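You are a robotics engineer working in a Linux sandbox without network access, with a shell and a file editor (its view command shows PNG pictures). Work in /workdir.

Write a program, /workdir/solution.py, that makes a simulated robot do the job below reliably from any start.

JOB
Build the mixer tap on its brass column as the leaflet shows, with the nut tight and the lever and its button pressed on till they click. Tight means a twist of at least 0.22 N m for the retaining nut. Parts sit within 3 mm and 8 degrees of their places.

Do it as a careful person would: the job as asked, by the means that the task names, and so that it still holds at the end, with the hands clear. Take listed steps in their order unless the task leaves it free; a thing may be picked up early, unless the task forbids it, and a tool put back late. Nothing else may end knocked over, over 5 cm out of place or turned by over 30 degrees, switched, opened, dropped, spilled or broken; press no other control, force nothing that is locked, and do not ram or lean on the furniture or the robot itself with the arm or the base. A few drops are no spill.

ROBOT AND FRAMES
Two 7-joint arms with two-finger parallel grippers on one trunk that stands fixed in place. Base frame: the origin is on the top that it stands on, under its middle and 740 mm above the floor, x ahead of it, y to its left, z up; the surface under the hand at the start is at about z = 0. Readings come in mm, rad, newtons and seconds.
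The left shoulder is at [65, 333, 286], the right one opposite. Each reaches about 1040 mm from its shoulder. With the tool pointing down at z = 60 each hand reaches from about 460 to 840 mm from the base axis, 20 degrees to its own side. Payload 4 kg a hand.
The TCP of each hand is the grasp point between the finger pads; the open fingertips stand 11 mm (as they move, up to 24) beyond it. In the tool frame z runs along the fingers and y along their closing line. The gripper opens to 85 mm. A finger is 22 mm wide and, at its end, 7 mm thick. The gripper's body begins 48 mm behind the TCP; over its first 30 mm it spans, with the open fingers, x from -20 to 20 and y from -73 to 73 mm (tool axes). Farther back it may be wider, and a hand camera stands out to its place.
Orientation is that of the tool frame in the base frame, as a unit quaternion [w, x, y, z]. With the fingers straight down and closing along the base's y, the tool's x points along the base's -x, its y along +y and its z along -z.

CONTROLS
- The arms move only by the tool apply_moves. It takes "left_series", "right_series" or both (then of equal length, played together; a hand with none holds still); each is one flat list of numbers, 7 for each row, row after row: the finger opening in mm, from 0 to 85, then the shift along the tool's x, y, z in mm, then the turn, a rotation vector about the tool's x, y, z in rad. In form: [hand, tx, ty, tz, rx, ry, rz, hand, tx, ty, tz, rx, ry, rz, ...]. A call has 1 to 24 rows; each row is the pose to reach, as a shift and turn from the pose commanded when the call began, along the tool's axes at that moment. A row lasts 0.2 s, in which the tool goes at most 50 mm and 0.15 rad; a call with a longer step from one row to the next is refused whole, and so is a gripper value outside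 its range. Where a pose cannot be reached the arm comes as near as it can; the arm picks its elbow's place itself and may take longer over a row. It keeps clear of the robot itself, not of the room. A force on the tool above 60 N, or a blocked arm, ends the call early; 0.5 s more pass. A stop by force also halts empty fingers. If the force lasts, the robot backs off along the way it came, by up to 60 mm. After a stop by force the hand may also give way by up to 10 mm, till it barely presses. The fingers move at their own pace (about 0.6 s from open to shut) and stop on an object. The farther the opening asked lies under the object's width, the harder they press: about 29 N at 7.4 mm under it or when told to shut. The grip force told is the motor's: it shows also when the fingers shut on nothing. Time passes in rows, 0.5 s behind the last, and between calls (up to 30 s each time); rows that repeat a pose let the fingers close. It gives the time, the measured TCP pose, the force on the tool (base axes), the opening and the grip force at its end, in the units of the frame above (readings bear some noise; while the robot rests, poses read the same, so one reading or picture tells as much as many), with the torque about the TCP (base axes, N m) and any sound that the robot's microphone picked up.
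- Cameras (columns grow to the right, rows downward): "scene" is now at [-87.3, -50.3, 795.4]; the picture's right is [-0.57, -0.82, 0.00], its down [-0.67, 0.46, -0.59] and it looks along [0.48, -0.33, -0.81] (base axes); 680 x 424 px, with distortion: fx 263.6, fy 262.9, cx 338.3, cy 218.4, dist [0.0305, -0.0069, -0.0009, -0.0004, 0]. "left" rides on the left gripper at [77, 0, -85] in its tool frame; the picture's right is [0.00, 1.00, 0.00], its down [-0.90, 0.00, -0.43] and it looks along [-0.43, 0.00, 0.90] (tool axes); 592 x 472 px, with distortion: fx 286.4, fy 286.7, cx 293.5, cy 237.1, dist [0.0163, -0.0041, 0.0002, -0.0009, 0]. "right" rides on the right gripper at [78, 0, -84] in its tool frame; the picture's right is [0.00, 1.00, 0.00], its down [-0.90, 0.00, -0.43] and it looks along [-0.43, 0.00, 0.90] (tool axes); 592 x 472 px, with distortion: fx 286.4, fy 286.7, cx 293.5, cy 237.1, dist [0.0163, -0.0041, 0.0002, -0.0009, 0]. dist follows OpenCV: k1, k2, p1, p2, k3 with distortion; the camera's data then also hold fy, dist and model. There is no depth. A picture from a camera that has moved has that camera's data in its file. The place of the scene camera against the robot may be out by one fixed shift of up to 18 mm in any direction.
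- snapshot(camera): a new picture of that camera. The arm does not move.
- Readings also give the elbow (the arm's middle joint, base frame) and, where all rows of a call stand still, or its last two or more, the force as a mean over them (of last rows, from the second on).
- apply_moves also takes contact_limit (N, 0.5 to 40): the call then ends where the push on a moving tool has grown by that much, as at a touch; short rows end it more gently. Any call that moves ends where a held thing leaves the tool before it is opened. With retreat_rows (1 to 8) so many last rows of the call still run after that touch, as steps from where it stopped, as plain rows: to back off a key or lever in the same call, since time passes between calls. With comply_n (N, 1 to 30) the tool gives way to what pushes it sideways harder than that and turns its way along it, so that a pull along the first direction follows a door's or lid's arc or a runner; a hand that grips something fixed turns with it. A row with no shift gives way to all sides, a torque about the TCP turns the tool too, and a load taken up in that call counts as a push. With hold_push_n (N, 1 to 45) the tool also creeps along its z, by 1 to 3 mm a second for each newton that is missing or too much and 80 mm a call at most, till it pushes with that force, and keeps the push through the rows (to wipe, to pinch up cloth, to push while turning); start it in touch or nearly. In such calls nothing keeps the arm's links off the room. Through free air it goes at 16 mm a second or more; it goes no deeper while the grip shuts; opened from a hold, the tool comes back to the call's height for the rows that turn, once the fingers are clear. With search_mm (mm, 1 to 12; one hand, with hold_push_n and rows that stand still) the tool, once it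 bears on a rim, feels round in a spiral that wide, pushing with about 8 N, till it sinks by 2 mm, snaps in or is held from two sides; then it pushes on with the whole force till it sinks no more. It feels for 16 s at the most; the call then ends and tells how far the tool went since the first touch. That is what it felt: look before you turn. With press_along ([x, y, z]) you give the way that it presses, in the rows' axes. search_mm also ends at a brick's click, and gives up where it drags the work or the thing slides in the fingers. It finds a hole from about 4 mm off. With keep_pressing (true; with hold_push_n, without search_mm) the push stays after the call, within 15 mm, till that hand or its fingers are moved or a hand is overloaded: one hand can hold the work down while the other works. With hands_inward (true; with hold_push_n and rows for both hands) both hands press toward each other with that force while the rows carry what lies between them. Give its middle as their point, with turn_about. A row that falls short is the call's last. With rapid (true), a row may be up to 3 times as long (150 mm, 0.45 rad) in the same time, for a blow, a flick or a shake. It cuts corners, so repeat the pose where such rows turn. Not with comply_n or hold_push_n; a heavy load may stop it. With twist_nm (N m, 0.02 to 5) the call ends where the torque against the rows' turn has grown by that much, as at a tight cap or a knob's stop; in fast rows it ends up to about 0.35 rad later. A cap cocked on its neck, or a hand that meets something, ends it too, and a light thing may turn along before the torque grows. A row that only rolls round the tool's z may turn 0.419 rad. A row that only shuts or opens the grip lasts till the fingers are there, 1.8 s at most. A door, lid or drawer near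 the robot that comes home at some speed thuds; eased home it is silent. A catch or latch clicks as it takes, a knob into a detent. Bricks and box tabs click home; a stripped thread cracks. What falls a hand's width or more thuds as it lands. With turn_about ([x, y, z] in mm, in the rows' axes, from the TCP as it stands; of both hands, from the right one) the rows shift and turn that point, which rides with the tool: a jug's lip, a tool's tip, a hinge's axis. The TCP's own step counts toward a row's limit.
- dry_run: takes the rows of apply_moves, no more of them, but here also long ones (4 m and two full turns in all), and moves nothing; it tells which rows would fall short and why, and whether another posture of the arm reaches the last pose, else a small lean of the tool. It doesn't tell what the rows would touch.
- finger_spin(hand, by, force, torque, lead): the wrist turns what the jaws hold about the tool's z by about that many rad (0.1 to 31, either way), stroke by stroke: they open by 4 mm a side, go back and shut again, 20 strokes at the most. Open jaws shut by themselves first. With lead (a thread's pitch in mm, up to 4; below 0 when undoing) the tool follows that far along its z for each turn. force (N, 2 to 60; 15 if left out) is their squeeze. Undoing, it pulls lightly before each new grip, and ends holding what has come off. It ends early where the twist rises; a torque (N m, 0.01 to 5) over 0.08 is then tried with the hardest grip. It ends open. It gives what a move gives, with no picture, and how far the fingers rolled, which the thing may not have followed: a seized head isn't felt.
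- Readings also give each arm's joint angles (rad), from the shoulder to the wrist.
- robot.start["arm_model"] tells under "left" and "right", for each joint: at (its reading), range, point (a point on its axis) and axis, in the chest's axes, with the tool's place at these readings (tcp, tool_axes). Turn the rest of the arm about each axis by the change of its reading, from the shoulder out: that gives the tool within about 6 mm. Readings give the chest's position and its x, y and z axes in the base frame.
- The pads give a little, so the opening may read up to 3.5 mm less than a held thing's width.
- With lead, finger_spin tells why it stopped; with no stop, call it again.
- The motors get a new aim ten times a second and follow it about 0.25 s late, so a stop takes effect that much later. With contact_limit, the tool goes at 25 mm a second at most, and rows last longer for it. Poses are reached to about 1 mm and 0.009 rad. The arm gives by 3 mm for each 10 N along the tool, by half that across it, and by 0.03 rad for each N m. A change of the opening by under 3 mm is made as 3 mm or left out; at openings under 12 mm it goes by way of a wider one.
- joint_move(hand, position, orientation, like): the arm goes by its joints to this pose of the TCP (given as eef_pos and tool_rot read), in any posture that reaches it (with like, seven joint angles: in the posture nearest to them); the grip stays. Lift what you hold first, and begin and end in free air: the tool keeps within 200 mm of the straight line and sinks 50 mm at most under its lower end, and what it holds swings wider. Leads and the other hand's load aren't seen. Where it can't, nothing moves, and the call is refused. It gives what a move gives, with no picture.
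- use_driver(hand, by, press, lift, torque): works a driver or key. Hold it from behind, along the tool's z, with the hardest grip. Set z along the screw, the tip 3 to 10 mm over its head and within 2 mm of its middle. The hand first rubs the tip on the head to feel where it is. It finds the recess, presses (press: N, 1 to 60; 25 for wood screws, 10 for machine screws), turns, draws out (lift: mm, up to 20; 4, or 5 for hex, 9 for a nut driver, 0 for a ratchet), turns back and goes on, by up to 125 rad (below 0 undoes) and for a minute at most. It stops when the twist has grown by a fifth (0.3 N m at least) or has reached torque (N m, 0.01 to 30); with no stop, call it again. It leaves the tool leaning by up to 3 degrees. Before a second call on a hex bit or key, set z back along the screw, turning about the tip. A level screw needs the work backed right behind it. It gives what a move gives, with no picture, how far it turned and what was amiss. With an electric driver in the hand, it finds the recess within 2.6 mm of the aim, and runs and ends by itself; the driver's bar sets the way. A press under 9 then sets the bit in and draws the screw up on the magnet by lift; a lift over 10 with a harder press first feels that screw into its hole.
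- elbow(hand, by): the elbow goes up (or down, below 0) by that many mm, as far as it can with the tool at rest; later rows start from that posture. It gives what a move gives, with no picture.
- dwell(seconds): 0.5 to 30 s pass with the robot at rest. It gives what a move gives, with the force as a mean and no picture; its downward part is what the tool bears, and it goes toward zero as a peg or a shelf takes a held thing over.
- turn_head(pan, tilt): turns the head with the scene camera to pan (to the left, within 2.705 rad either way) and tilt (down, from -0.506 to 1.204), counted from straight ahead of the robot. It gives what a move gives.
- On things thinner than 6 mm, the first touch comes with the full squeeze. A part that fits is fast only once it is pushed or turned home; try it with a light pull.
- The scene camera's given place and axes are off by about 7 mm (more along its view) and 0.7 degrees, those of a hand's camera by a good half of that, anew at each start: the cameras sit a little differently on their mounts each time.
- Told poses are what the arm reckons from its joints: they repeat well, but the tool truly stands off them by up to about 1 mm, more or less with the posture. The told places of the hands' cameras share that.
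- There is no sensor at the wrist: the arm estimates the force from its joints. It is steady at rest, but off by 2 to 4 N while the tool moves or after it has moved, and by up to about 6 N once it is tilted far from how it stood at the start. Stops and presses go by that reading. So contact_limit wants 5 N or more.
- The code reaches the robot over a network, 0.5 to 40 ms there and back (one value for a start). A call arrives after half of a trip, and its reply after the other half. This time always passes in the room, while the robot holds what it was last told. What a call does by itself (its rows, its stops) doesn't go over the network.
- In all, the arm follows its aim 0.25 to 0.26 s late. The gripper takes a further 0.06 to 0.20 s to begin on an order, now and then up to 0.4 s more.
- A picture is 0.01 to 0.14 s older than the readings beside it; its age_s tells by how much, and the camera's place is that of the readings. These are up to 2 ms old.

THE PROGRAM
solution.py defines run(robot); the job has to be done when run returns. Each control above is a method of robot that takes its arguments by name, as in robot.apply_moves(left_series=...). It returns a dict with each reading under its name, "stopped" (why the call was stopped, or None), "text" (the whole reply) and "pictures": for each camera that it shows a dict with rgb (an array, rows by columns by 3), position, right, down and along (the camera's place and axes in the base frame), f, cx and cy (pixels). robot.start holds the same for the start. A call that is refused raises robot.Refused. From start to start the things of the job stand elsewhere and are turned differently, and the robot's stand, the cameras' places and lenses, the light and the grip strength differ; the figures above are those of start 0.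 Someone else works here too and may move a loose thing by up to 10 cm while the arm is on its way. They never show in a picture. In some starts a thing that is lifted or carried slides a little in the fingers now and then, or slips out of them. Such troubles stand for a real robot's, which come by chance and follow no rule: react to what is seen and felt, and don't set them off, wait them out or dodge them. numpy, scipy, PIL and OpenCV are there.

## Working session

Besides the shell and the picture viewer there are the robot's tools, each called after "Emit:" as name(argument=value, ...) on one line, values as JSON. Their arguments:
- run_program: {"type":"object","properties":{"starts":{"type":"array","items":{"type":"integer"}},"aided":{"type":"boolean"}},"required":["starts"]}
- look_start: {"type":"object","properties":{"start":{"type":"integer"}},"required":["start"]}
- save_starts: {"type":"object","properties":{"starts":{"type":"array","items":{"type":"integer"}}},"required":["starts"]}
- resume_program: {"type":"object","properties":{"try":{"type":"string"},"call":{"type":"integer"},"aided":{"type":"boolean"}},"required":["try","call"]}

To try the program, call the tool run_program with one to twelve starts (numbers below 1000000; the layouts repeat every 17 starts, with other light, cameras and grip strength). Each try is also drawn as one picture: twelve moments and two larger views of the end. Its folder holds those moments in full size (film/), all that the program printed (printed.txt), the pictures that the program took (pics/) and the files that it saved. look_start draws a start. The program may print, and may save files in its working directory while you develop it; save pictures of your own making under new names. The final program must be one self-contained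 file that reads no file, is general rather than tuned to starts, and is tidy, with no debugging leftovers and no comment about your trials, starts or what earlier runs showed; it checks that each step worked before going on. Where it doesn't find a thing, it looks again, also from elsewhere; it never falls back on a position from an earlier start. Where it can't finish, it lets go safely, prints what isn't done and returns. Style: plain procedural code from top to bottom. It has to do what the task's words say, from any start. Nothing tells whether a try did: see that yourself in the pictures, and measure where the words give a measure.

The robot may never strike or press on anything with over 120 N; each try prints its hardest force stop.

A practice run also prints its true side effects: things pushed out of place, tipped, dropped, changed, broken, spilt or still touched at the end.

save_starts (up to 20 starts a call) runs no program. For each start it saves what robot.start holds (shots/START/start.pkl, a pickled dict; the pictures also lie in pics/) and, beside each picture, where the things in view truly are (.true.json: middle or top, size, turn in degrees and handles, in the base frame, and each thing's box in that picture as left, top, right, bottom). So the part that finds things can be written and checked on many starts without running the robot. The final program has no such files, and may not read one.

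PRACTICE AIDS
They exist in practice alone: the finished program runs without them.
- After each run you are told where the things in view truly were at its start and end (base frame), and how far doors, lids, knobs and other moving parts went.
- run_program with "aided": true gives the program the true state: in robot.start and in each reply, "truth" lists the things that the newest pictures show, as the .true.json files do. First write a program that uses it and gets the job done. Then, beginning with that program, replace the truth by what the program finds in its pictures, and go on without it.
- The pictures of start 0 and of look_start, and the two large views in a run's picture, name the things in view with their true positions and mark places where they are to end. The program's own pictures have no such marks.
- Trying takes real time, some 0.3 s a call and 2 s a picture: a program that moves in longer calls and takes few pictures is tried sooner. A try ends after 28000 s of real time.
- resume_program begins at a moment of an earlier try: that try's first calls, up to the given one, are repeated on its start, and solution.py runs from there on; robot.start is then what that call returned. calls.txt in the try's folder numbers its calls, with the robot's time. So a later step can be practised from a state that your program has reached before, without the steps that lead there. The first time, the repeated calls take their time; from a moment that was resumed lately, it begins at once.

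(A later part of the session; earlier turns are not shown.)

View /workdir/v/scenes0.png

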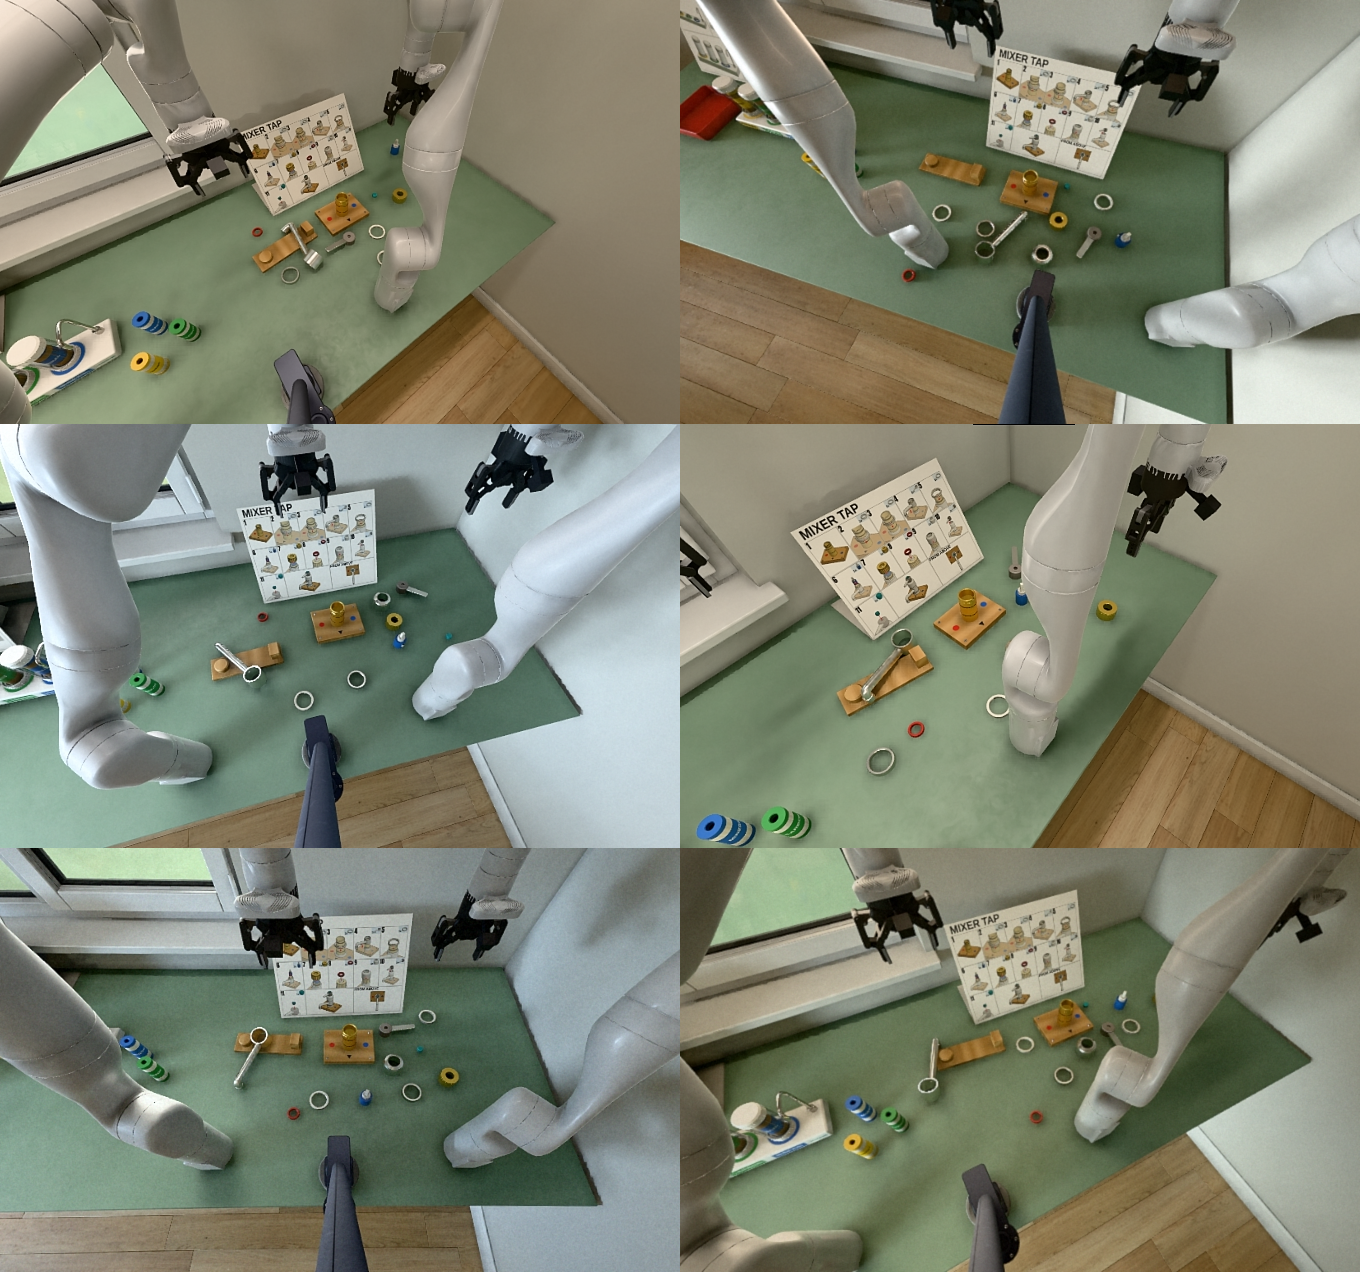

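View /workdir/v/scenes1.png

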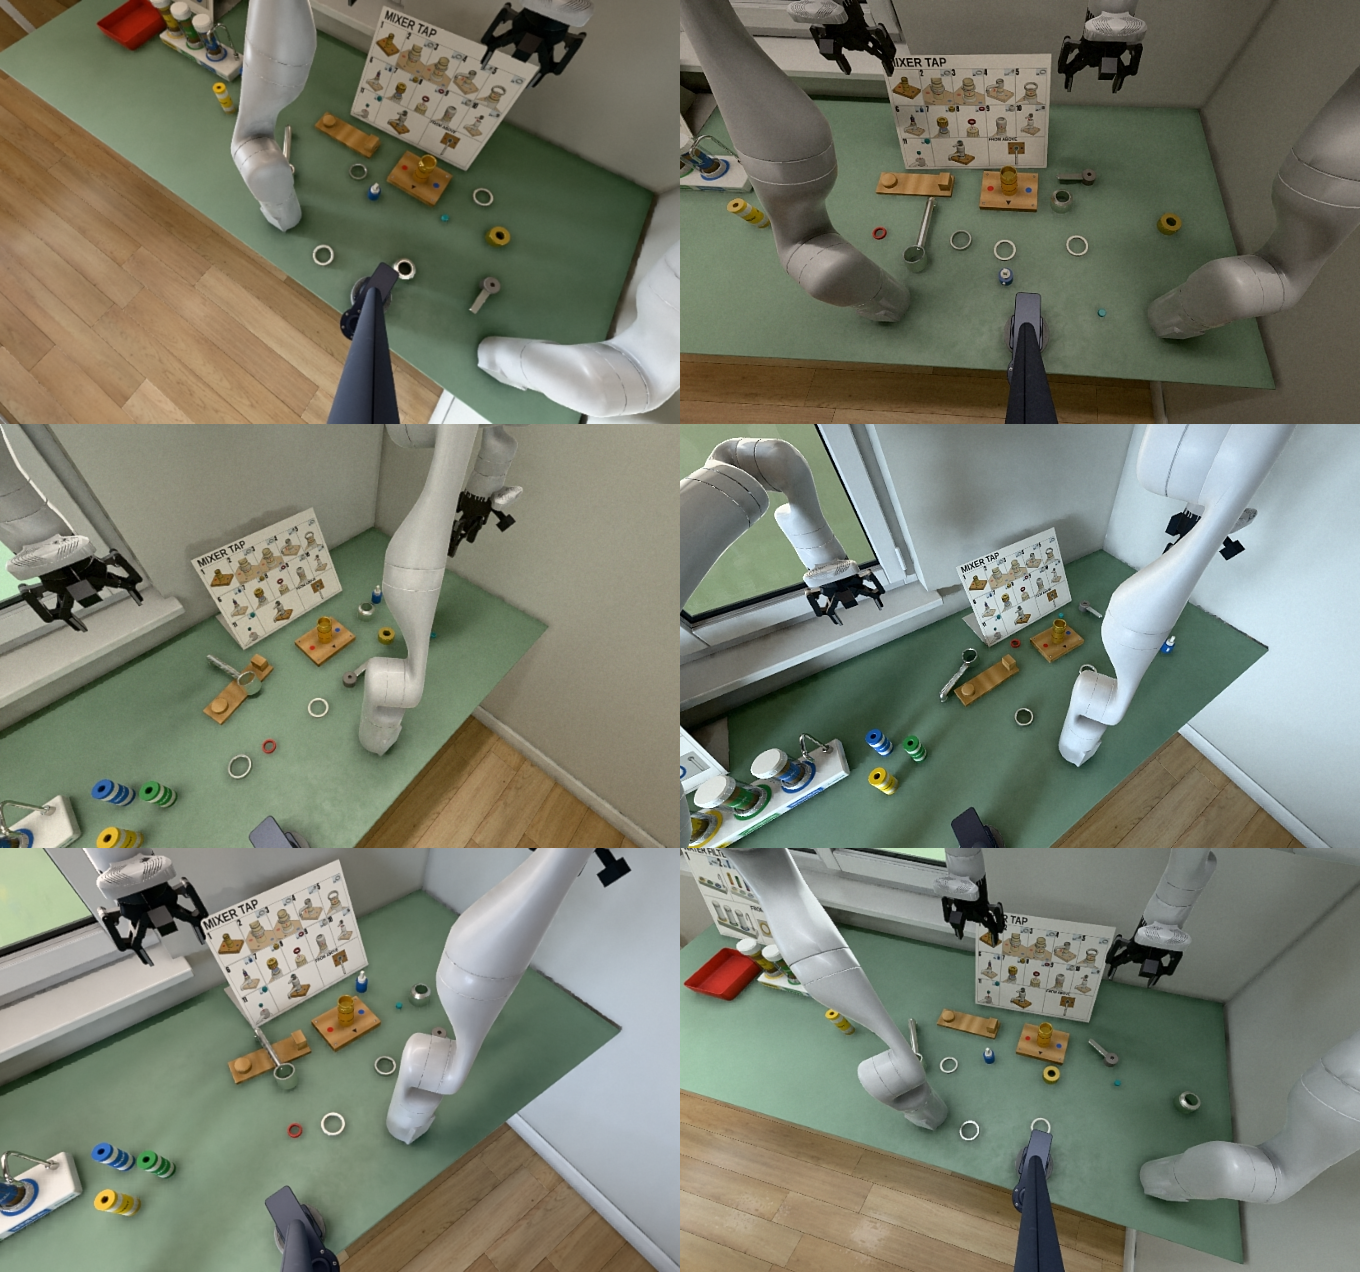

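View /workdir/v/scenes2.png

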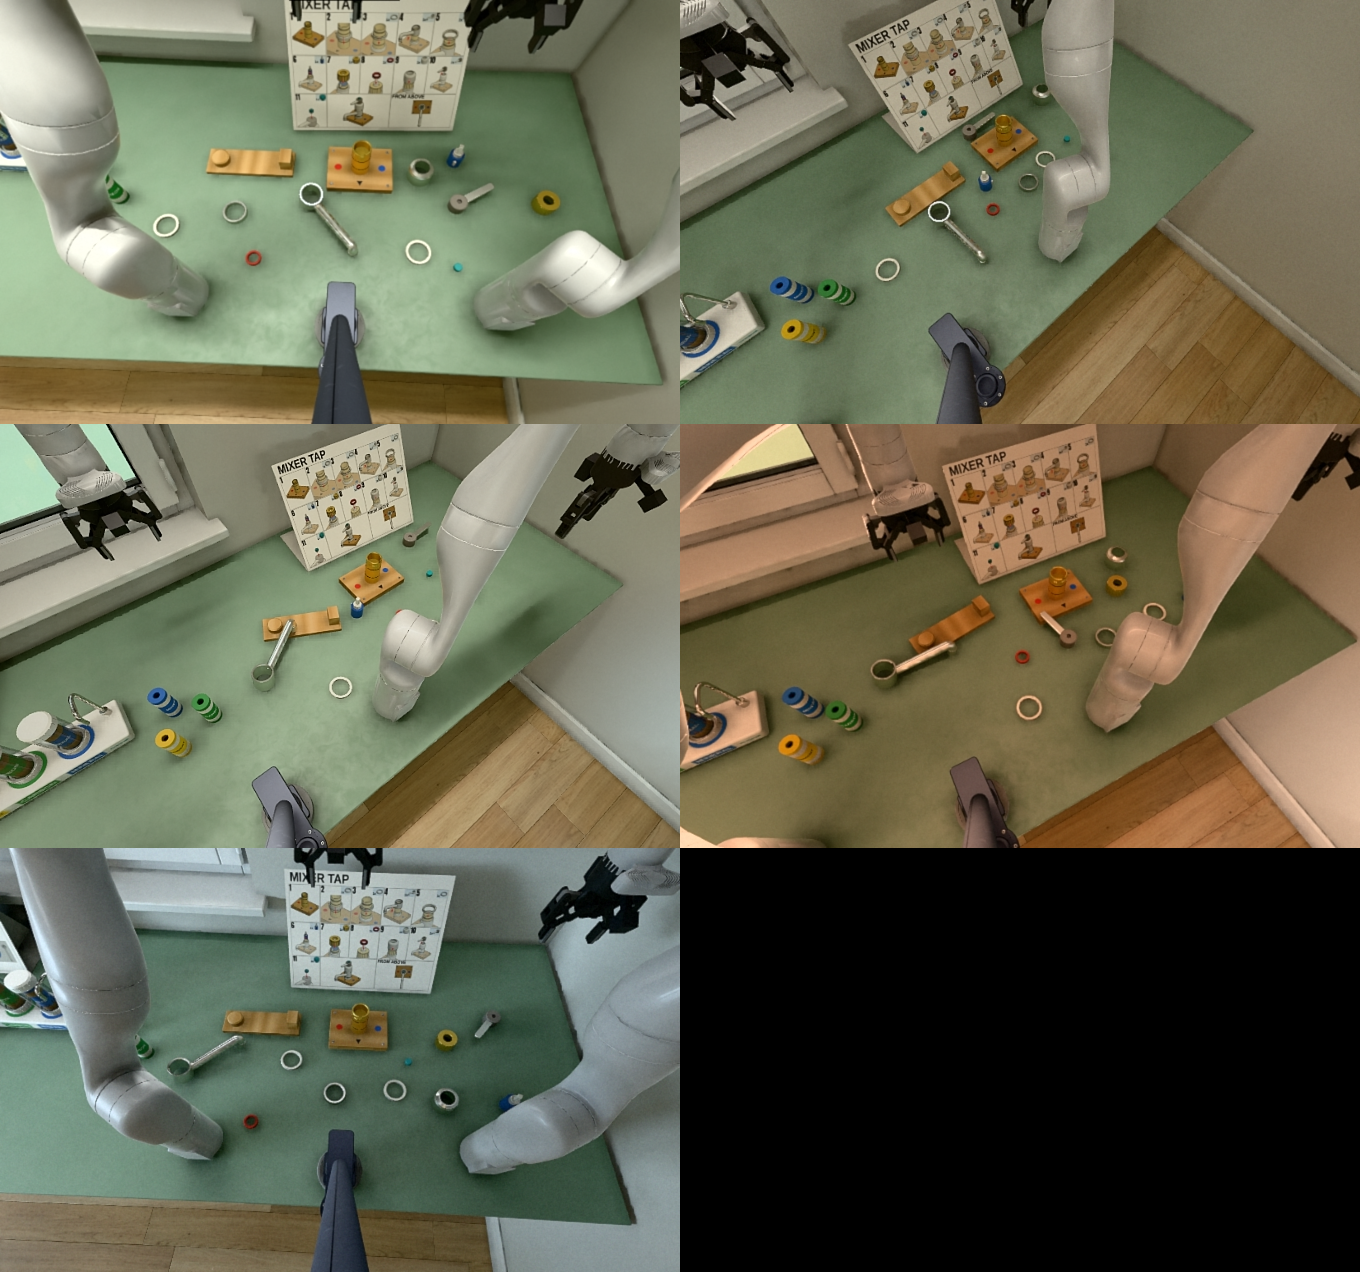

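```bash
cd /workdir; cat > lib0.py <<'EOF'
import numpy as np, cv2, json
from scipy.spatial.transform import Rotation as Rot
def quat2R(q): return Rot.from_quat([q[1],q[2],q[3],q[0]]).as_matrix()
def R2quat(R):
    x,y,z,w=Rot.from_matrix(R).as_quat(); return [w,x,y,z]
DOWN=np.diag([-1.,1,-1])
def Rz(a): return Rot.from_rotvec([0,0,a]).as_matrix()
def Ry(a): return Rot.from_rotvec([0,a,0]).as_matrix()
def Rx(a): return Rot.from_rotvec([a,0,0]).as_matrix()
S={}
def init(robot):
    S['r']=robot; S['last']=robot.start; S['open']={'left':85.,'right':85.}
def pose(h):
    l=S['last']; return np.array(l[h+'_eef_pos'],float),quat2R(l[h+'_tool_rot'])
def goto(h,p,R,op=None,step=40,astep=0.13,verbose=False,**kw):
    p=np.array(p,float)
    if op is None: op=S['open'][h]
    S['open'][h]=op
    while True:
        p0,R0=pose(h)
        d=R0.T@(p-p0); rv=Rot.from_matrix(R0.T@R).as_rotvec()
        n=max(1,int(np.ceil(max(np.linalg.norm(d)/step,np.linalg.norm(rv)/astep))))
        m=min(n,24)
        rows=[]
        for i in range(1,m+1): rows+= [op,*(d*i/n),*(rv*i/n)]
        r=S['r'].apply_moves(**{h+'_series':[float(x) for x in rows]},**kw); S['last']=r
        if verbose: print(r['text'])
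        if n==m or r['stopped']: return r
def camto(h,c,Rt):
    off=np.array([77,0,-85.])
    return np.array(c)-Rt@off
def snap(cam,name=None):
    r=S['r'].snapshot(camera=cam)
    p=r['pictures'][cam]
    if name: cv2.imwrite(name+'.png',p['rgb'][:,:,::-1])
    return p
EOF
cat > main0.py <<'EOF'
def run(robot):
    init(robot)
    h='right'
    # camera looks toward +x, 25 deg down, upright picture: camera above the hand
    def look(c,pitch):
        a=np.array([np.cos(pitch),0,-np.sin(pitch)])
        right=np.array([0,-1.,0]); down=np.cross(a,right)
        M=np.array([[0,1,0],[-0.9026,0,-0.4306],[-0.4306,0,0.9026]]).T
        Rt=np.column_stack([right,down,a])@M.T
        return camto(h,c,Rt),Rt
    def look2(c,pitch):
        a=np.array([np.cos(pitch),0,-np.sin(pitch)])
        right=np.array([0,1.,0]); down=np.cross(a,right)
        M=np.array([[0,1,0],[-0.9026,0,-0.4306],[-0.4306,0,0.9026]]).T
        Rt=np.column_stack([right,down,a])@M.T
        return camto(h,c,Rt),Rt
    r=goto('left',[300,400,400],DOWN,verbose=True)
    print(r.keys(), r['pictures'].keys())
    r=robot.turn_head(pan=0,tilt=0.75); print(r['text'], r['pictures'].keys())
    S['last']=r
    p,R=look([300,-11,330],0.6)
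    print(p,R)
    r=robot.joint_move(hand=h,position=list(p),orientation=R2quat(R)); S['last']=r; print(r['text'])
    snap(h)
    snap('scene')
EOF
cat lib0.py main0.py > solution.py
```

```text
(no output)
```

Emit:
run_program(starts=[4], aided=true)

```text
start 4: the program ran to its end; ended at 13 s after 5 calls; force stops 0; side effects: none; picture: runs/002_start4/film.png
truly, at the start (base frame, mm): foot ring middle [225.0, -218.0, 6.0], turned 0.0 degrees; glide ring middle [203.0, 57.0, 4.0], turned 95.0 degrees; swivel spout middle [331.0, 266.0, 36.0], turned -109.0 degrees; glide ring middle [506.0, -309.0, 4.0], turned -163.0 degrees; mixer cartridge middle [205.0, -80.0, 35.0], turned 62.0 degrees; limiter ring middle [163.0, 129.0, 5.0], turned -20.0 degrees; cover dome middle [312.0, -168.0, 22.0], turned 91.0 degrees; retaining nut middle [269.0, -332.0, 15.0], turned 142.0 degrees; tap lever middle [447.0, -195.0, 17.0], turned 2.0 degrees; cover button middle [373.0, -264.0, 8.0], turned -27.0 degrees; leaflet middle [611.0, -11.0, 133.0], turned -87.0 degrees; spout rest middle [400.0, 225.0, 23.0], turned -4.0 degrees
truly, at the end (base frame, mm): foot ring middle [225.0, -218.0, 6.0], turned 0.0 degrees; glide ring middle [203.0, 57.0, 4.0], turned 95.0 degrees; swivel spout middle [331.0, 266.0, 36.0], turned -109.0 degrees; glide ring middle [506.0, -309.0, 4.0], turned -163.0 degrees; mixer cartridge middle [205.0, -80.0, 35.0], turned 62.0 degrees; limiter ring middle [163.0, 129.0, 5.0], turned -20.0 degrees; cover dome middle [312.0, -168.0, 22.0], turned 91.0 degrees; retaining nut middle [269.0, -332.0, 15.0], turned 142.0 degrees; tap lever middle [447.0, -195.0, 17.0], turned 2.0 degrees; cover button middle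 [373.0, -264.0, 8.0], turned -27.0 degrees; leaflet middle [611.0, -11.0, 133.0], turned -87.0 degrees; spout rest middle [400.0, 225.0, 23.0], turned -4.0 degrees; filter cartridge middle [285.0, 535.0, 48.0], turned 25.0 degrees; filter cartridge middle [355.0, 605.0, 48.0], turned 50.0 degrees; filter cartridge middle [255.0, 625.0, 48.0], turned 0.0 degrees
0.001, -0.001, 1.0, 0.0]
right_contact_force: [-0.1, 0.6, 0.4]
right_torque: [-0.09, -0.06, 0.0]
right_width: 85.1
right_grip_force: 0.1
right_joint angles: [-0.731, 0.562, -1.351, 1.576, 0.552, 1.45, 2.487]
right_elbow: [215.8, -484.0, 644.9]
left joints allow a turn about the tool's z of: [0.873, -6.283]
chest position: [0.0, 0.2, 286.0]
chest axes: [[1.0, 0.0, 0.0], [0.0, 1.0, 0.0], [0.0, 0.0, 1.0]]
head pan, tilt: [-0.002, 1.082]
dict_keys(['stopped', 'text', 't', 'left_eef_pos', 'left_tool_rot', 'left_contact_force', 'left_torque', 'left_width', 'left_grip_force', 'left_joint angles', 'left_elbow', 'right_eef_pos', 'right_tool_rot', 'right_contact_force', 'right_torque', 'right_width', 'right_grip_force', 'right_joint angles', 'right_elbow', "left joints allow a turn about the tool's z of", 'chest position', 'chest axes', 'head pan, tilt', 'truth', 'pictures']) dict_keys([])
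t: 4.0
left_eef_pos: [300.1, 400.3, 399.4]
left_tool_rot: [0.0, 0.0, 1.0, 0.0]
left_contact_force: [0.7, -2.6, 0.2]
left_torque: [0.16, -0.02, 0.02]
left_width: 85.1
left_grip_force: 0.1
left_joint angles: [0.895, -0.312, 0.826, 1.721, 0.229, 1.634, 3.061]
left_elbow: [-12.0, 432.1, 688.1]
right_eef_pos: [460.5, -288.6, 301.5]
right_tool_rot: [0.0, -0.001, 1.0, 0.0]
right_contact_force: [-0.1, 0.5, 0.4]
right_torque: [-0.08, -0.05, 0.0]
right_width: 85.1
right_grip_force: 0.0
right_joint angles: [-0.731, 0.562, -1.351, 1.574, 0.552, 1.45, 2.487]
right_elbow: [215.8, -484.0, 644.9]
chest position: [0.0, 0.2, 286.0]
chest axes: [[1.0, 0.0, 0.0], [0.0, 1.0, 0.0], [0.0, 0.0, 1.0]]
head pan, tilt: [-0.002, 0.75] dict_keys([])
[372.10928077 -11.         240.80578456] [[ 0.15425678  0.          0.98808298]
 [ 0.         -1.          0.        ]
 [ 0.98808298  0.         -0.15425678]]
t: 12.6
left_eef_pos: [300.1, 400.2, 399.5]
left_tool_rot: [0.0, 0.0, 1.0, 0.0]
left_contact_force: [0.7, -2.5, 0.2]
left_torque: [0.16, -0.02, 0.01]
left_width: 85.1
left_grip_force: 0.1
left_joint angles: [0.895, -0.312, 0.826, 1.721, 0.227, 1.634, 3.061]
left_elbow: [-12.0, 432.1, 688.1]
right_eef_pos: [372.1, -11.2, 240.7]
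right_tool_rot: [-0.001, 0.76, -0.001, 0.65]
right_contact_force: [-3.1, 0.5, 0.7]
right_torque: [-0.29, 0.36, 0.05]
right_width: 85.1
right_grip_force: 0.0
right_joint angles: [1.785, 0.742, 0.323, 2.3, -1.59, -1.199, 0.126]
right_elbow: [4.9, -50.0, 595.1]
chest position: [0.0, 0.2, 286.0]
chest axes: [[1.0, 0.0, 0.0], [0.0, 1.0, 0.0], [0.0, 0.0, 1.0]]
head pan, tilt: [-0.002, 0.75]
```

```bash
cd /workdir; ls -R runs; cat runs/002*/calls.txt; head -40 runs/002*/printed.txt
```

```text
runs:
002_start4

runs/002_start4:
calls.txt
film
film.png
pics
printed.txt
solution.py

runs/002_start4/film:
00_0s.png
01_0s.png
02_13s.png
03_13s.png
04_13s.png
05_13s.png
06_13s.png
07_13s.png
08_13s.png
09_13s.png
10_13s.png
11_13s.png

runs/002_start4/pics:
000_left.json
000_left.png
000_right.json
000_right.png
000_scene.json
000_scene.png
005_right.json
005_right.png
006_scene.json
006_scene.png
1 2.8 s apply_moves
2 4.0 s turn_head
3 12.6 s joint_move
4 12.6 s snapshot
5 12.6 s snapshot
t: 2.8
left_eef_pos: [300.3, 400.3, 399.6]
left_tool_rot: [0.0, 0.0, 1.0, -0.003]
left_contact_force: [0.3, -2.2, -0.3]
left_torque: [0.19, -0.08, 0.02]
left_width: 85.1
left_grip_force: 0.0
left_joint angles: [0.901, -0.314, 0.833, 1.719, 0.227, 1.635, 3.063]
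left_elbow: [-11.9, 433.2, 687.9]
right_eef_pos: [460.5, -288.5, 301.6]
right_tool_rot: [0.001, -0.001, 1.0, 0.0]
right_contact_force: [-0.1, 0.6, 0.4]
right_torque: [-0.09, -0.06, 0.0]
right_width: 85.1
right_grip_force: 0.1
right_joint angles: [-0.731, 0.562, -1.351, 1.576, 0.552, 1.45, 2.487]
right_elbow: [215.8, -484.0, 644.9]
left joints allow a turn about the tool's z of: [0.873, -6.283]
chest position: [0.0, 0.2, 286.0]
chest axes: [[1.0, 0.0, 0.0], [0.0, 1.0, 0.0], [0.0, 0.0, 1.0]]
head pan, tilt: [-0.002, 1.082]
dict_keys(['stopped', 'text', 't', 'left_eef_pos', 'left_tool_rot', 'left_contact_force', 'left_torque', 'left_width', 'left_grip_force', 'left_joint angles', 'left_elbow', 'right_eef_pos', 'right_tool_rot', 'right_contact_force', 'right_torque', 'right_width', 'right_grip_force', 'right_joint angles', 'right_elbow', "left joints allow a turn about the tool's z of", 'chest position', 'chest axes', 'head pan, tilt', 'truth', 'pictures']) dict_keys([])
t: 4.0
left_eef_pos: [300.1, 400.3, 399.4]
left_tool_rot: [0.0, 0.0, 1.0, 0.0]
left_contact_force: [0.7, -2.6, 0.2]
left_torque: [0.16, -0.02, 0.02]
left_width: 85.1
left_grip_force: 0.1
left_joint angles: [0.895, -0.312, 0.826, 1.721, 0.229, 1.634, 3.061]
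left_elbow: [-12.0, 432.1, 688.1]
right_eef_pos: [460.5, -288.6, 301.5]
right_tool_rot: [0.0, -0.001, 1.0, 0.0]
right_contact_force: [-0.1, 0.5, 0.4]
right_torque: [-0.08, -0.05, 0.0]
right_width: 85.1
right_grip_force: 0.0
right_joint angles: [-0.731, 0.562, -1.351, 1.574, 0.552, 1.45, 2.487]
right_elbow: [215.8, -484.0, 644.9]
chest position: [0.0, 0.2, 286.0]
```

View /workdir/runs/002_start4/pics/005_right.png

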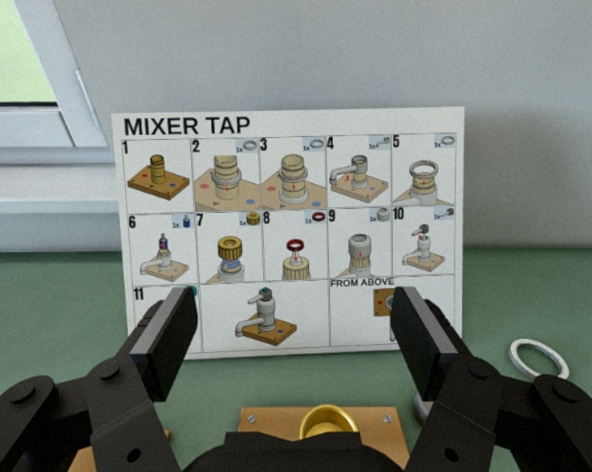

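View /workdir/runs/002_start4/film.png

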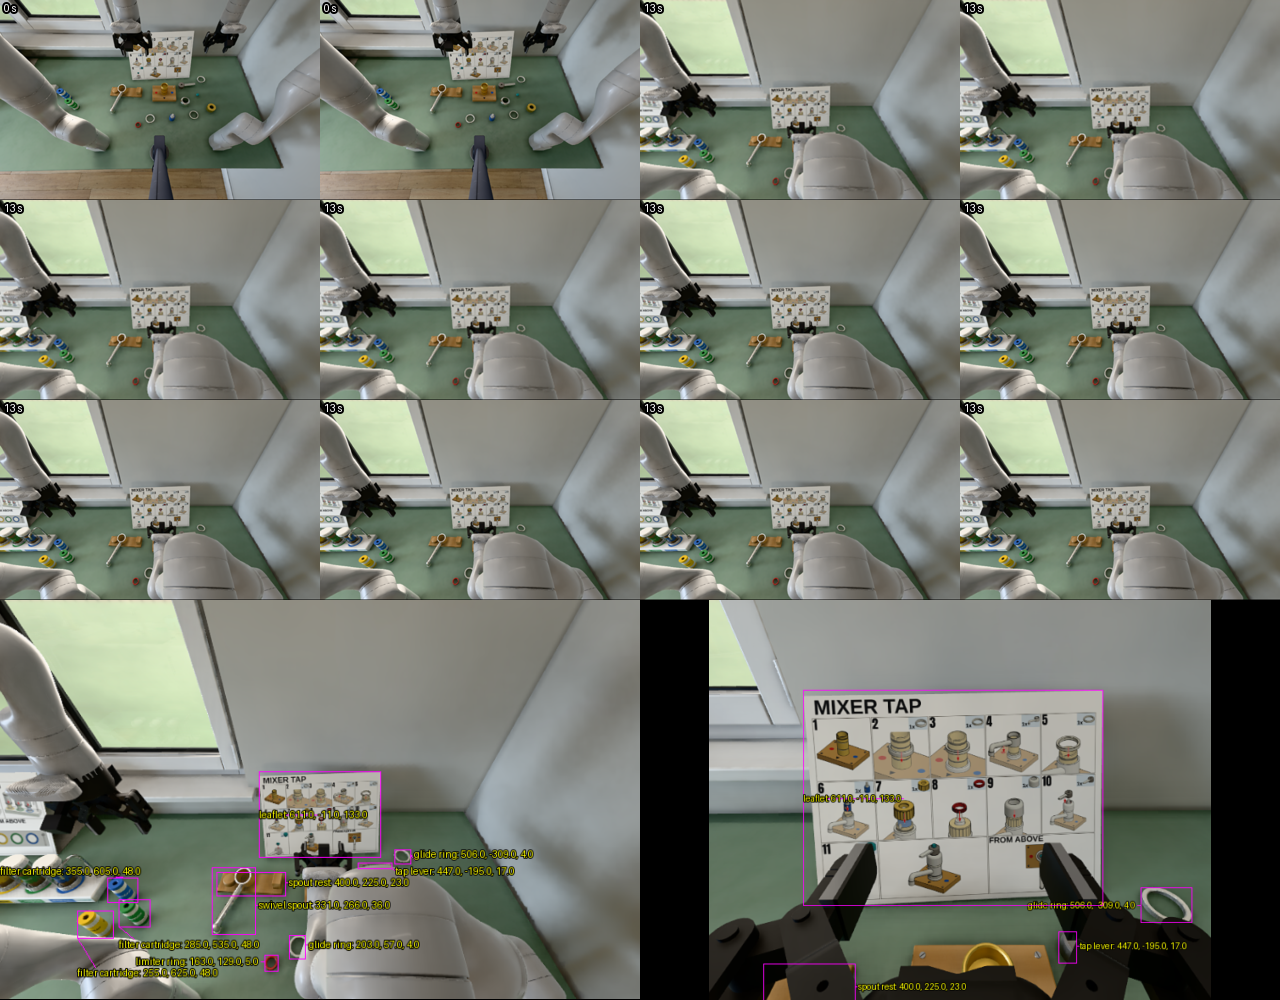

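```bash
cd /workdir; cat > main0.py <<'EOF'
def run(robot):
    init(robot)
    h='right'
    def look(c,pitch):
        a=np.array([np.cos(pitch),0,-np.sin(pitch)])
        right=np.array([0,-1.,0]); down=np.cross(a,right)
        M=np.array([[0,1,0],[-0.9026,0,-0.4306],[-0.4306,0,0.9026]]).T
        Rt=np.column_stack([right,down,a])@M.T
        return camto(h,c,Rt),Rt
    S['last']=robot.dwell(seconds=0.5)
    up=np.array([141,0,265.])/300; n=np.array([-up[2],0,up[0]])
    for s,ys in ((200,(110,0,-110)),(115,(-110,0,110)),(70,(110,0,-110))):
        for y in ys:
            c=np.array([520-y*0.052,-11+y,0])+up*s+n*158
            pitch=0.49
            if s==70: pitch=0.7; c=np.array([520-y*0.052,-11+y,0])+up*85+n*170
            p,R=look(c,pitch)
            r=goto(h,p,R,contact_limit=10) if False else goto(h,p,R)
            print(p,r[h+'_eef_pos'],r['stopped'])
            snap(h)
EOF
cat lib0.py main0.py > solution.py
```

```text
(no output)
```

Emit:
resume_program(try="002_start4", call=3)

```text
start 4: the program ran to its end; ended at 25 s after 19 calls; force stops 4, the hardest at 74 N; side effects: none; picture: runs/003_start4/film.png
truly, at the start (base frame, mm): foot ring middle [225.0, -218.0, 6.0], turned 0.0 degrees; glide ring middle [203.0, 57.0, 4.0], turned 95.0 degrees; swivel spout middle [331.0, 266.0, 36.0], turned -109.0 degrees; glide ring middle [506.0, -309.0, 4.0], turned -163.0 degrees; mixer cartridge middle [205.0, -80.0, 35.0], turned 62.0 degrees; limiter ring middle [163.0, 129.0, 5.0], turned -20.0 degrees; cover dome middle [312.0, -168.0, 22.0], turned 91.0 degrees; retaining nut middle [269.0, -332.0, 15.0], turned 142.0 degrees; tap lever middle [447.0, -195.0, 17.0], turned 2.0 degrees; cover button middle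 [373.0, -264.0, 8.0], turned -27.0 degrees; leaflet middle [611.0, -11.0, 133.0], turned -87.0 degrees; spout rest middle [400.0, 225.0, 23.0], turned -4.0 degrees
truly, at the end (base frame, mm): foot ring middle [225.0, -218.0, 6.0], turned 0.0 degrees; glide ring middle [203.0, 57.0, 4.0], turned 95.0 degrees; swivel spout middle [331.0, 266.0, 36.0], turned -109.0 degrees; glide ring middle [506.0, -309.0, 4.0], turned -163.0 degrees; mixer cartridge middle [203.0, -49.0, 35.0], turned 66.0 degrees; limiter ring middle [163.0, 129.0, 5.0], turned -20.0 degrees; cover dome middle [312.0, -168.0, 22.0], turned 91.0 degrees; retaining nut middle [269.0, -332.0, 15.0], turned 142.0 degrees; tap lever middle [447.0, -195.0, 17.0], turned 2.0 degrees; cover button middle [373.0, -264.0, 8.0], turned -27.0 degrees; leaflet middle [611.0, -11.0, 133.0], turned -87.0 degrees; spout rest middle [400.0, 225.0, 23.0], turned -4.0 degrees; filter cartridge middle [285.0, 535.0, 48.0], turned 25.0 degrees; filter cartridge middle [355.0, 605.0, 48.0], turned 50.0 degrees; filter cartridge middle [255.0, 625.0, 48.0], turned 0.0 degrees
[550.17838209  99.         170.18756664] [550.0, 98.6, 170.2] None
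[555.89838209 -11.         170.18756664] [555.9, -10.7, 170.2] None
[ 561.61838209 -121.          170.18756664] [560.8, -121.0, 169.3] None
[ 521.66838209 -121.           95.10423331] [522.5, -121.3, 95.1] None
[515.94838209 -11.          95.10423331] [520.5, -91.8, 95.0] stopped in row 3 (right hand): the force on the tool passed its limit at 74 N (the readings are from after the stop); the commanded pose is now the measured one
[510.22838209  99.          95.10423331] [520.2, -92.7, 94.7] stopped in row 3 (right hand): the force on the tool passed its limit at 66 N (the readings are from after the stop); the commanded pose is now the measured one
[466.90780478  99.          59.03580158] [513.5, -87.6, 87.5] stopped in row 3 (right hand): the force on the tool passed its limit at 70 N (the readings are from after the stop); the commanded pose is now the measured one
[472.62780478 -11.          59.03580158] [513.0, -97.3, 78.0] stopped in row 3 (right hand): the force on the tool passed its limit at 60 N (the readings are from after the stop); the commanded pose is now the measured one
[ 478.34780478 -121.           59.03580158] [481.7, -125.0, 61.0] None
```

```bash
cd /workdir; ls runs/003_start4/pics; python3 -c "
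from PIL import Image
import glob
fs=sorted(glob.glob('runs/003_start4/pics/*right.png'))
print(fs)
fs=[f for f in fs if '000_' not in f]
for k in range(2):
  W=Image.new('RGB',(592*3,472))
  for i,f in enumerate(fs[k*3:k*3+3]): W.paste(Image.open(f),(i*592,0))
  W.save(f'v/leaf{k}.png')
"
```

```text
007_right.json
007_right.png
009_right.json
009_right.png
012_right.json
012_right.png
014_right.json
014_right.png
016_right.json
016_right.png
018_right.json
018_right.png
020_right.json
020_right.png
023_right.json
023_right.png
025_right.json
025_right.png
['runs/003_start4/pics/007_right.png', 'runs/003_start4/pics/009_right.png', 'runs/003_start4/pics/012_right.png', 'runs/003_start4/pics/014_right.png', 'runs/003_start4/pics/016_right.png', 'runs/003_start4/pics/018_right.png', 'runs/003_start4/pics/020_right.png', 'runs/003_start4/pics/023_right.png', 'runs/003_start4/pics/025_right.png']
```

View /workdir/v/leaf0.png

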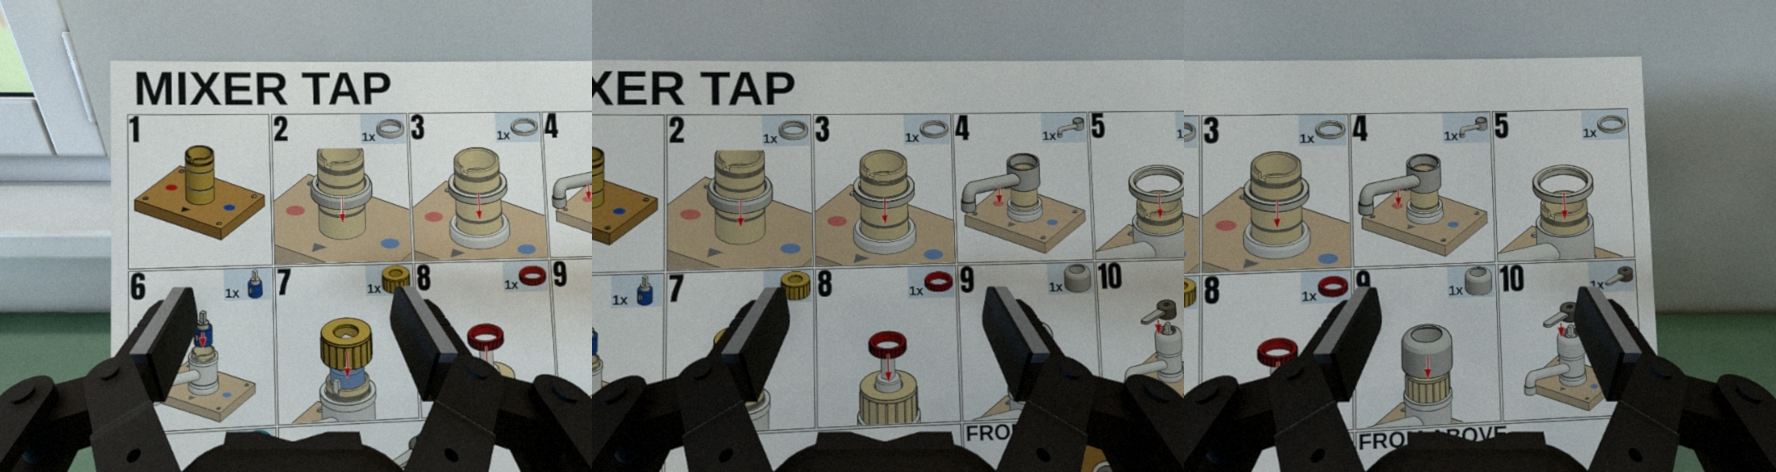

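View /workdir/v/leaf1.png

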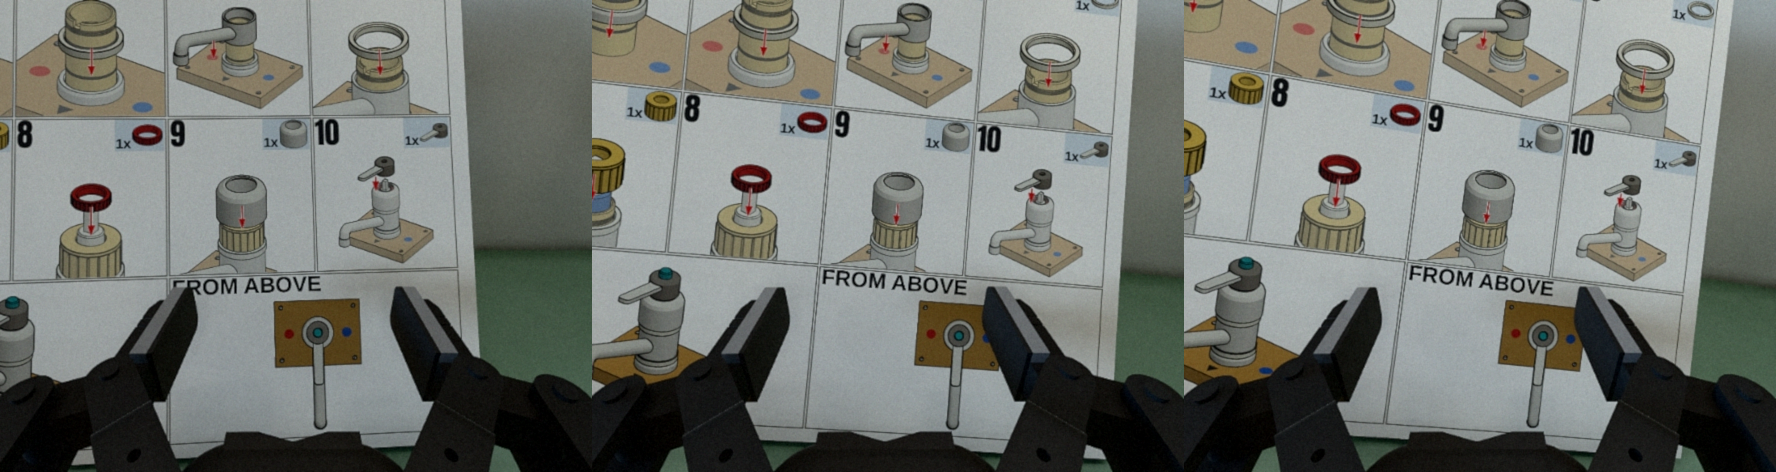

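```bash
cd /workdir; cat >> lib0.py <<'EOF'
def ray(p,u,v):
    K=np.array([[p['f'],0,p['cx']],[0,p['fy'],p['cy']],[0,0,1.]])
    xy=cv2.undistortPoints(np.array([[[u,v]]],float),K,np.array(p['dist'],float))[0,0]
    return np.array(p['right'])*xy[0]+np.array(p['down'])*xy[1]+np.array(p['along'])
def onplane(p,u,v,z):
    d=ray(p,u,v); c=np.array(p['position']); return c+d*(z-c[2])/d[2]
def truth(name,i=0):
    return [t for t in S['last']['truth'] if t['name']==name][i]
EOF
python3 - <<'EOF'
exec(open('lib0.py').read())
import pickle
d=pickle.load(open('shots/4/start.pkl','rb'))
print(onplane(d['pictures']['scene'],349,199,20))
EOF
cat > main0.py <<'EOF'
def view(h,target,dist,yaw,pitch,name=None,off=0.15):
    # pitch: lean of the tool (0 = straight down); target appears a bit above the picture's middle
    R=Rz(yaw)@Ry(-pitch)@DOWN
    a=np.array([-0.4306,0,0.9026]); dn=np.array([-0.9026,0,-0.4306])
    v=a-off*dn; v/=np.linalg.norm(v)
    c=np.array(target)-R@v*dist
    p=camto(h,c,R)
    p0,R0=pose(h)
    if np.linalg.norm(p0[:2]-p[:2])>60:
        goto(h,[p0[0],p0[1],max(p0[2],190)],R0)
        goto(h,[p[0],p[1],max(p[2],190)],R)
    r=goto(h,p,R)
    print(name,p.round(),r[h+'_eef_pos'],r['stopped'],r[h+'_joint angles'])
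    robot=S['r']; S['last']=robot.dwell(seconds=0.5)
    return snap(h,name)
def run(robot):
    init(robot)
    h='right'
    goto('left',[300,400,300],DOWN)
    up=np.array([141,0,265.])/300
    for y,s,nm in ((130,130,'p6'),(130,50,'p11'),(20,50,'pfin'),(-165,130,'p10')):
        view(h,np.array([520-y*0.052,-11+y,0])+up*s,165,0,0.45 if s>100 else 0.15,nm,off=0.05)
    col=[405,-20,0]
    view(h,[col[0],col[1],100],170,0,-0.3,'col_top')
    view(h,[col[0],col[1],70],220,0,0.5,'col_side')
    view(h,[col[0],col[1],50],260,0,0,'col_far')
    view(h,[447,-195,25],150,0,-0.25,'lever_top')
    view(h,[447,-195,25],190,0,0.5,'lever_side')
    view(h,[373,-264,10],140,0,0.2,'button')
    view(h,[312,-168,30],160,0,0.2,'dome')
    view(h,[269,-332,20],160,-0.5,-0.2,'nut')
    view(h,[225,-218,10],140,0.5,0,'foot')
    view(h,[205,-80,40],170,0.5,0,'cart1')
    view(h,[205,-80,40],170,2,0.3,'cart2')
    view(h,[203,57,10],140,1.2,0,'glide')
    view(h,[163,129,10],140,1.2,0,'lim')
EOF
cat lib0.py main0.py > solution.py
```

```text
[394.15272783 -35.69245492  20.        ]
```

Emit:
run_program(starts=[4], aided=true)

```text
start 4: the program ran to its end; ended at 85 s after 80 calls; force stops 0; side effects: none; picture: runs/004_start4/film.png
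truly, at the start (base frame, mm): foot ring middle [225.0, -218.0, 6.0], turned 0.0 degrees; glide ring middle [203.0, 57.0, 4.0], turned 95.0 degrees; swivel spout middle [331.0, 266.0, 36.0], turned -109.0 degrees; glide ring middle [506.0, -309.0, 4.0], turned -163.0 degrees; mixer cartridge middle [205.0, -80.0, 35.0], turned 62.0 degrees; limiter ring middle [163.0, 129.0, 5.0], turned -20.0 degrees; cover dome middle [312.0, -168.0, 22.0], turned 91.0 degrees; retaining nut middle [269.0, -332.0, 15.0], turned 142.0 degrees; tap lever middle [447.0, -195.0, 17.0], turned 2.0 degrees; cover button middle [373.0, -264.0, 8.0], turned -27.0 degrees; leaflet middle [611.0, -11.0, 133.0], turned -87.0 degrees; spout rest middle [400.0, 225.0, 23.0], turned -4.0 degrees
truly, at the end (base frame, mm): foot ring middle [225.0, -218.0, 6.0], turned 0.0 degrees; glide ring middle [203.0, 57.0, 4.0], turned 95.0 degrees; swivel spout middle [331.0, 266.0, 36.0], turned -109.0 degrees; glide ring middle [506.0, -309.0, 4.0], turned -163.0 degrees; mixer cartridge middle [205.0, -80.0, 35.0], turned 62.0 degrees; limiter ring middle [163.0, 129.0, 5.0], turned -20.0 degrees; cover dome middle [312.0, -168.0, 22.0], turned 91.0 degrees; retaining nut middle [269.0, -332.0, 15.0], turned 142.0 degrees; tap lever middle [447.0, -195.0, 17.0], turned 2.0 degrees; cover button middle [373.0, -264.0, 8.0], turned -27.0 degrees; spout rest middle [400.0, 225.0, 23.0], turned -4.0 degrees; filter cartridge middle [285.0, 535.0, 48.0], turned 25.0 degrees; filter cartridge middle [355.0, 605.0, 48.0], turned 50.0 degrees; filter cartridge middle [255.0, 625.0, 48.0], turned 0.0 degrees; filter housing middle [395.0, 797.0, 93.0], turned -90.0 degrees
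p6 [557. 119. 181.] [557.6, 120.1, 181.7] None [0.517, 0.916, -0.826, 1.204, 1.121, 1.204, 1.672]
p11 [540. 119. 113.] [539.6, 119.5, 113.0] None [0.461, 1.082, -0.901, 1.037, 0.939, 1.281, 1.88]
pfin [546.   9. 113.] [546.0, 9.3, 112.2] None [0.204, 0.976, -0.942, 1.356, 0.955, 1.161, 1.866]
p10 [ 573. -176.  181.] [572.1, -177.2, 181.0] None [-0.258, 0.632, -0.97, 1.859, 1.159, 0.801, 1.819]
col_top [454. -20. 166.] [454.1, -20.3, 165.6] None [0.112, 1.005, -1.075, 1.215, 0.59, 1.517, 2.068]
col_side [356. -20. 186.] [356.7, -19.9, 186.1] None [0.49, 0.442, -0.836, 2.056, 1.079, 0.942, 1.14]
col_far [406. -20. 214.] [405.1, -19.7, 214.3] None [0.089, 0.712, -1.122, 1.567, 0.663, 1.281, 1.838]
lever_top [ 494. -195.   73.] [492.8, -195.8, 73.3] None [-0.267, 1.052, -1.03, 1.511, 0.745, 1.293, 2.255]
lever_side [ 420. -195.  120.] [420.6, -194.6, 120.5] None [-0.077, 0.469, -0.833, 2.414, 1.669, 0.628, 0.97]
button [ 399. -264.   65.] [398.3, -265.0, 64.9] None [-0.485, 0.714, -1.018, 2.33, 1.368, 0.674, 1.562]
dome [ 328. -168.  103.] [328.2, -167.8, 102.8] None [-0.119, 0.52, -1.031, 2.361, 1.105, 0.661, 1.363]
nut [ 307. -353.   81.] [307.1, -353.8, 80.7] None [-0.962, 0.801, -1.189, 2.253, 0.813, 0.918, 1.857]
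foot [ 257. -201.   59.] [256.6, -201.5, 57.9] None [-0.182, 0.689, -1.073, 2.482, 1.166, 0.651, 1.787]
cart1 [229. -67. 118.] [230.3, -66.6, 117.3] None [0.183, 0.611, -1.143, 2.19, 0.787, 0.834, 1.798]
cart2 [204. -77. 122.] [203.7, -77.3, 122.0] None [-0.202, 0.995, -1.658, 2.377, 1.133, 0.923, 3.009]
glide [216.  91.  59.] [216.1, 91.0, 59.4] None [0.543, 1.065, -1.204, 1.806, 1.119, 1.134, 2.196]
lim [176. 163.  59.] [176.0, 162.7, 59.1] None [0.752, 1.105, -1.155, 1.595, 1.08, 1.194, 2.189]
```

```bash
cd /workdir; ls runs/004*
```

```text
button.png
calls.txt
cart1.png
cart2.png
col_far.png
col_side.png
col_top.png
dome.png
film
film.png
foot.png
glide.png
lever_side.png
lever_top.png
lim.png
nut.png
p10.png
p11.png
p6.png
pfin.png
pics
printed.txt
solution.py
```

```bash
cd /workdir; cat > mont.py <<'EOF'
import sys, cv2, numpy as np
def mont(items,out,cols=3,size=None,gain=None):
    ims=[]
    for it in items:
        if isinstance(it,np.ndarray): im=it; lab=None
        else:
            parts=it.split(':'); im=cv2.imread(parts[0]); lab=parts[0].split('/')[-1]
            if len(parts)>1:
                x,y,w,h=map(int,parts[1].split(',')); im=im[y:y+h,x:x+w]
        if size: im=cv2.resize(im,(size,int(round(size*im.shape[0]/im.shape[1]))),interpolation=cv2.INTER_CUBIC)
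        if gain: im=np.clip(im.astype(float)*gain,0,255).astype(np.uint8)
        im=np.ascontiguousarray(im)
        if lab: cv2.putText(im,lab,(3,12),0,0.45,(0,255,255),1)
        ims.append(im)
    H=max(i.shape[0] for i in ims); W=max(i.shape[1] for i in ims)
    rows=(len(ims)+cols-1)//cols
    M=np.zeros((rows*H,cols*W,3),np.uint8)
    for k,i in enumerate(ims): M[k//cols*H:k//cols*H+i.shape[0],k%cols*W:k%cols*W+i.shape[1]]=i
    cv2.imwrite(out,M)
if __name__=='__main__':
    out,cols,size=sys.argv[1],int(sys.argv[2]),int(sys.argv[3])
    mont(sys.argv[4:],out,cols,size or None)
EOF
D=runs/004_start4; python3 mont.py v/a.png 4 440 $D/p6.png:190,110,220,220 $D/p11.png:190,110,220,220 $D/pfin.png:190,110,220,220 $D/p10.png:190,110,220,220; python3 mont.py v/b.png 3 0 $D/col_top.png $D/col_side.png $D/col_far.png
```

```text
(no output)
```

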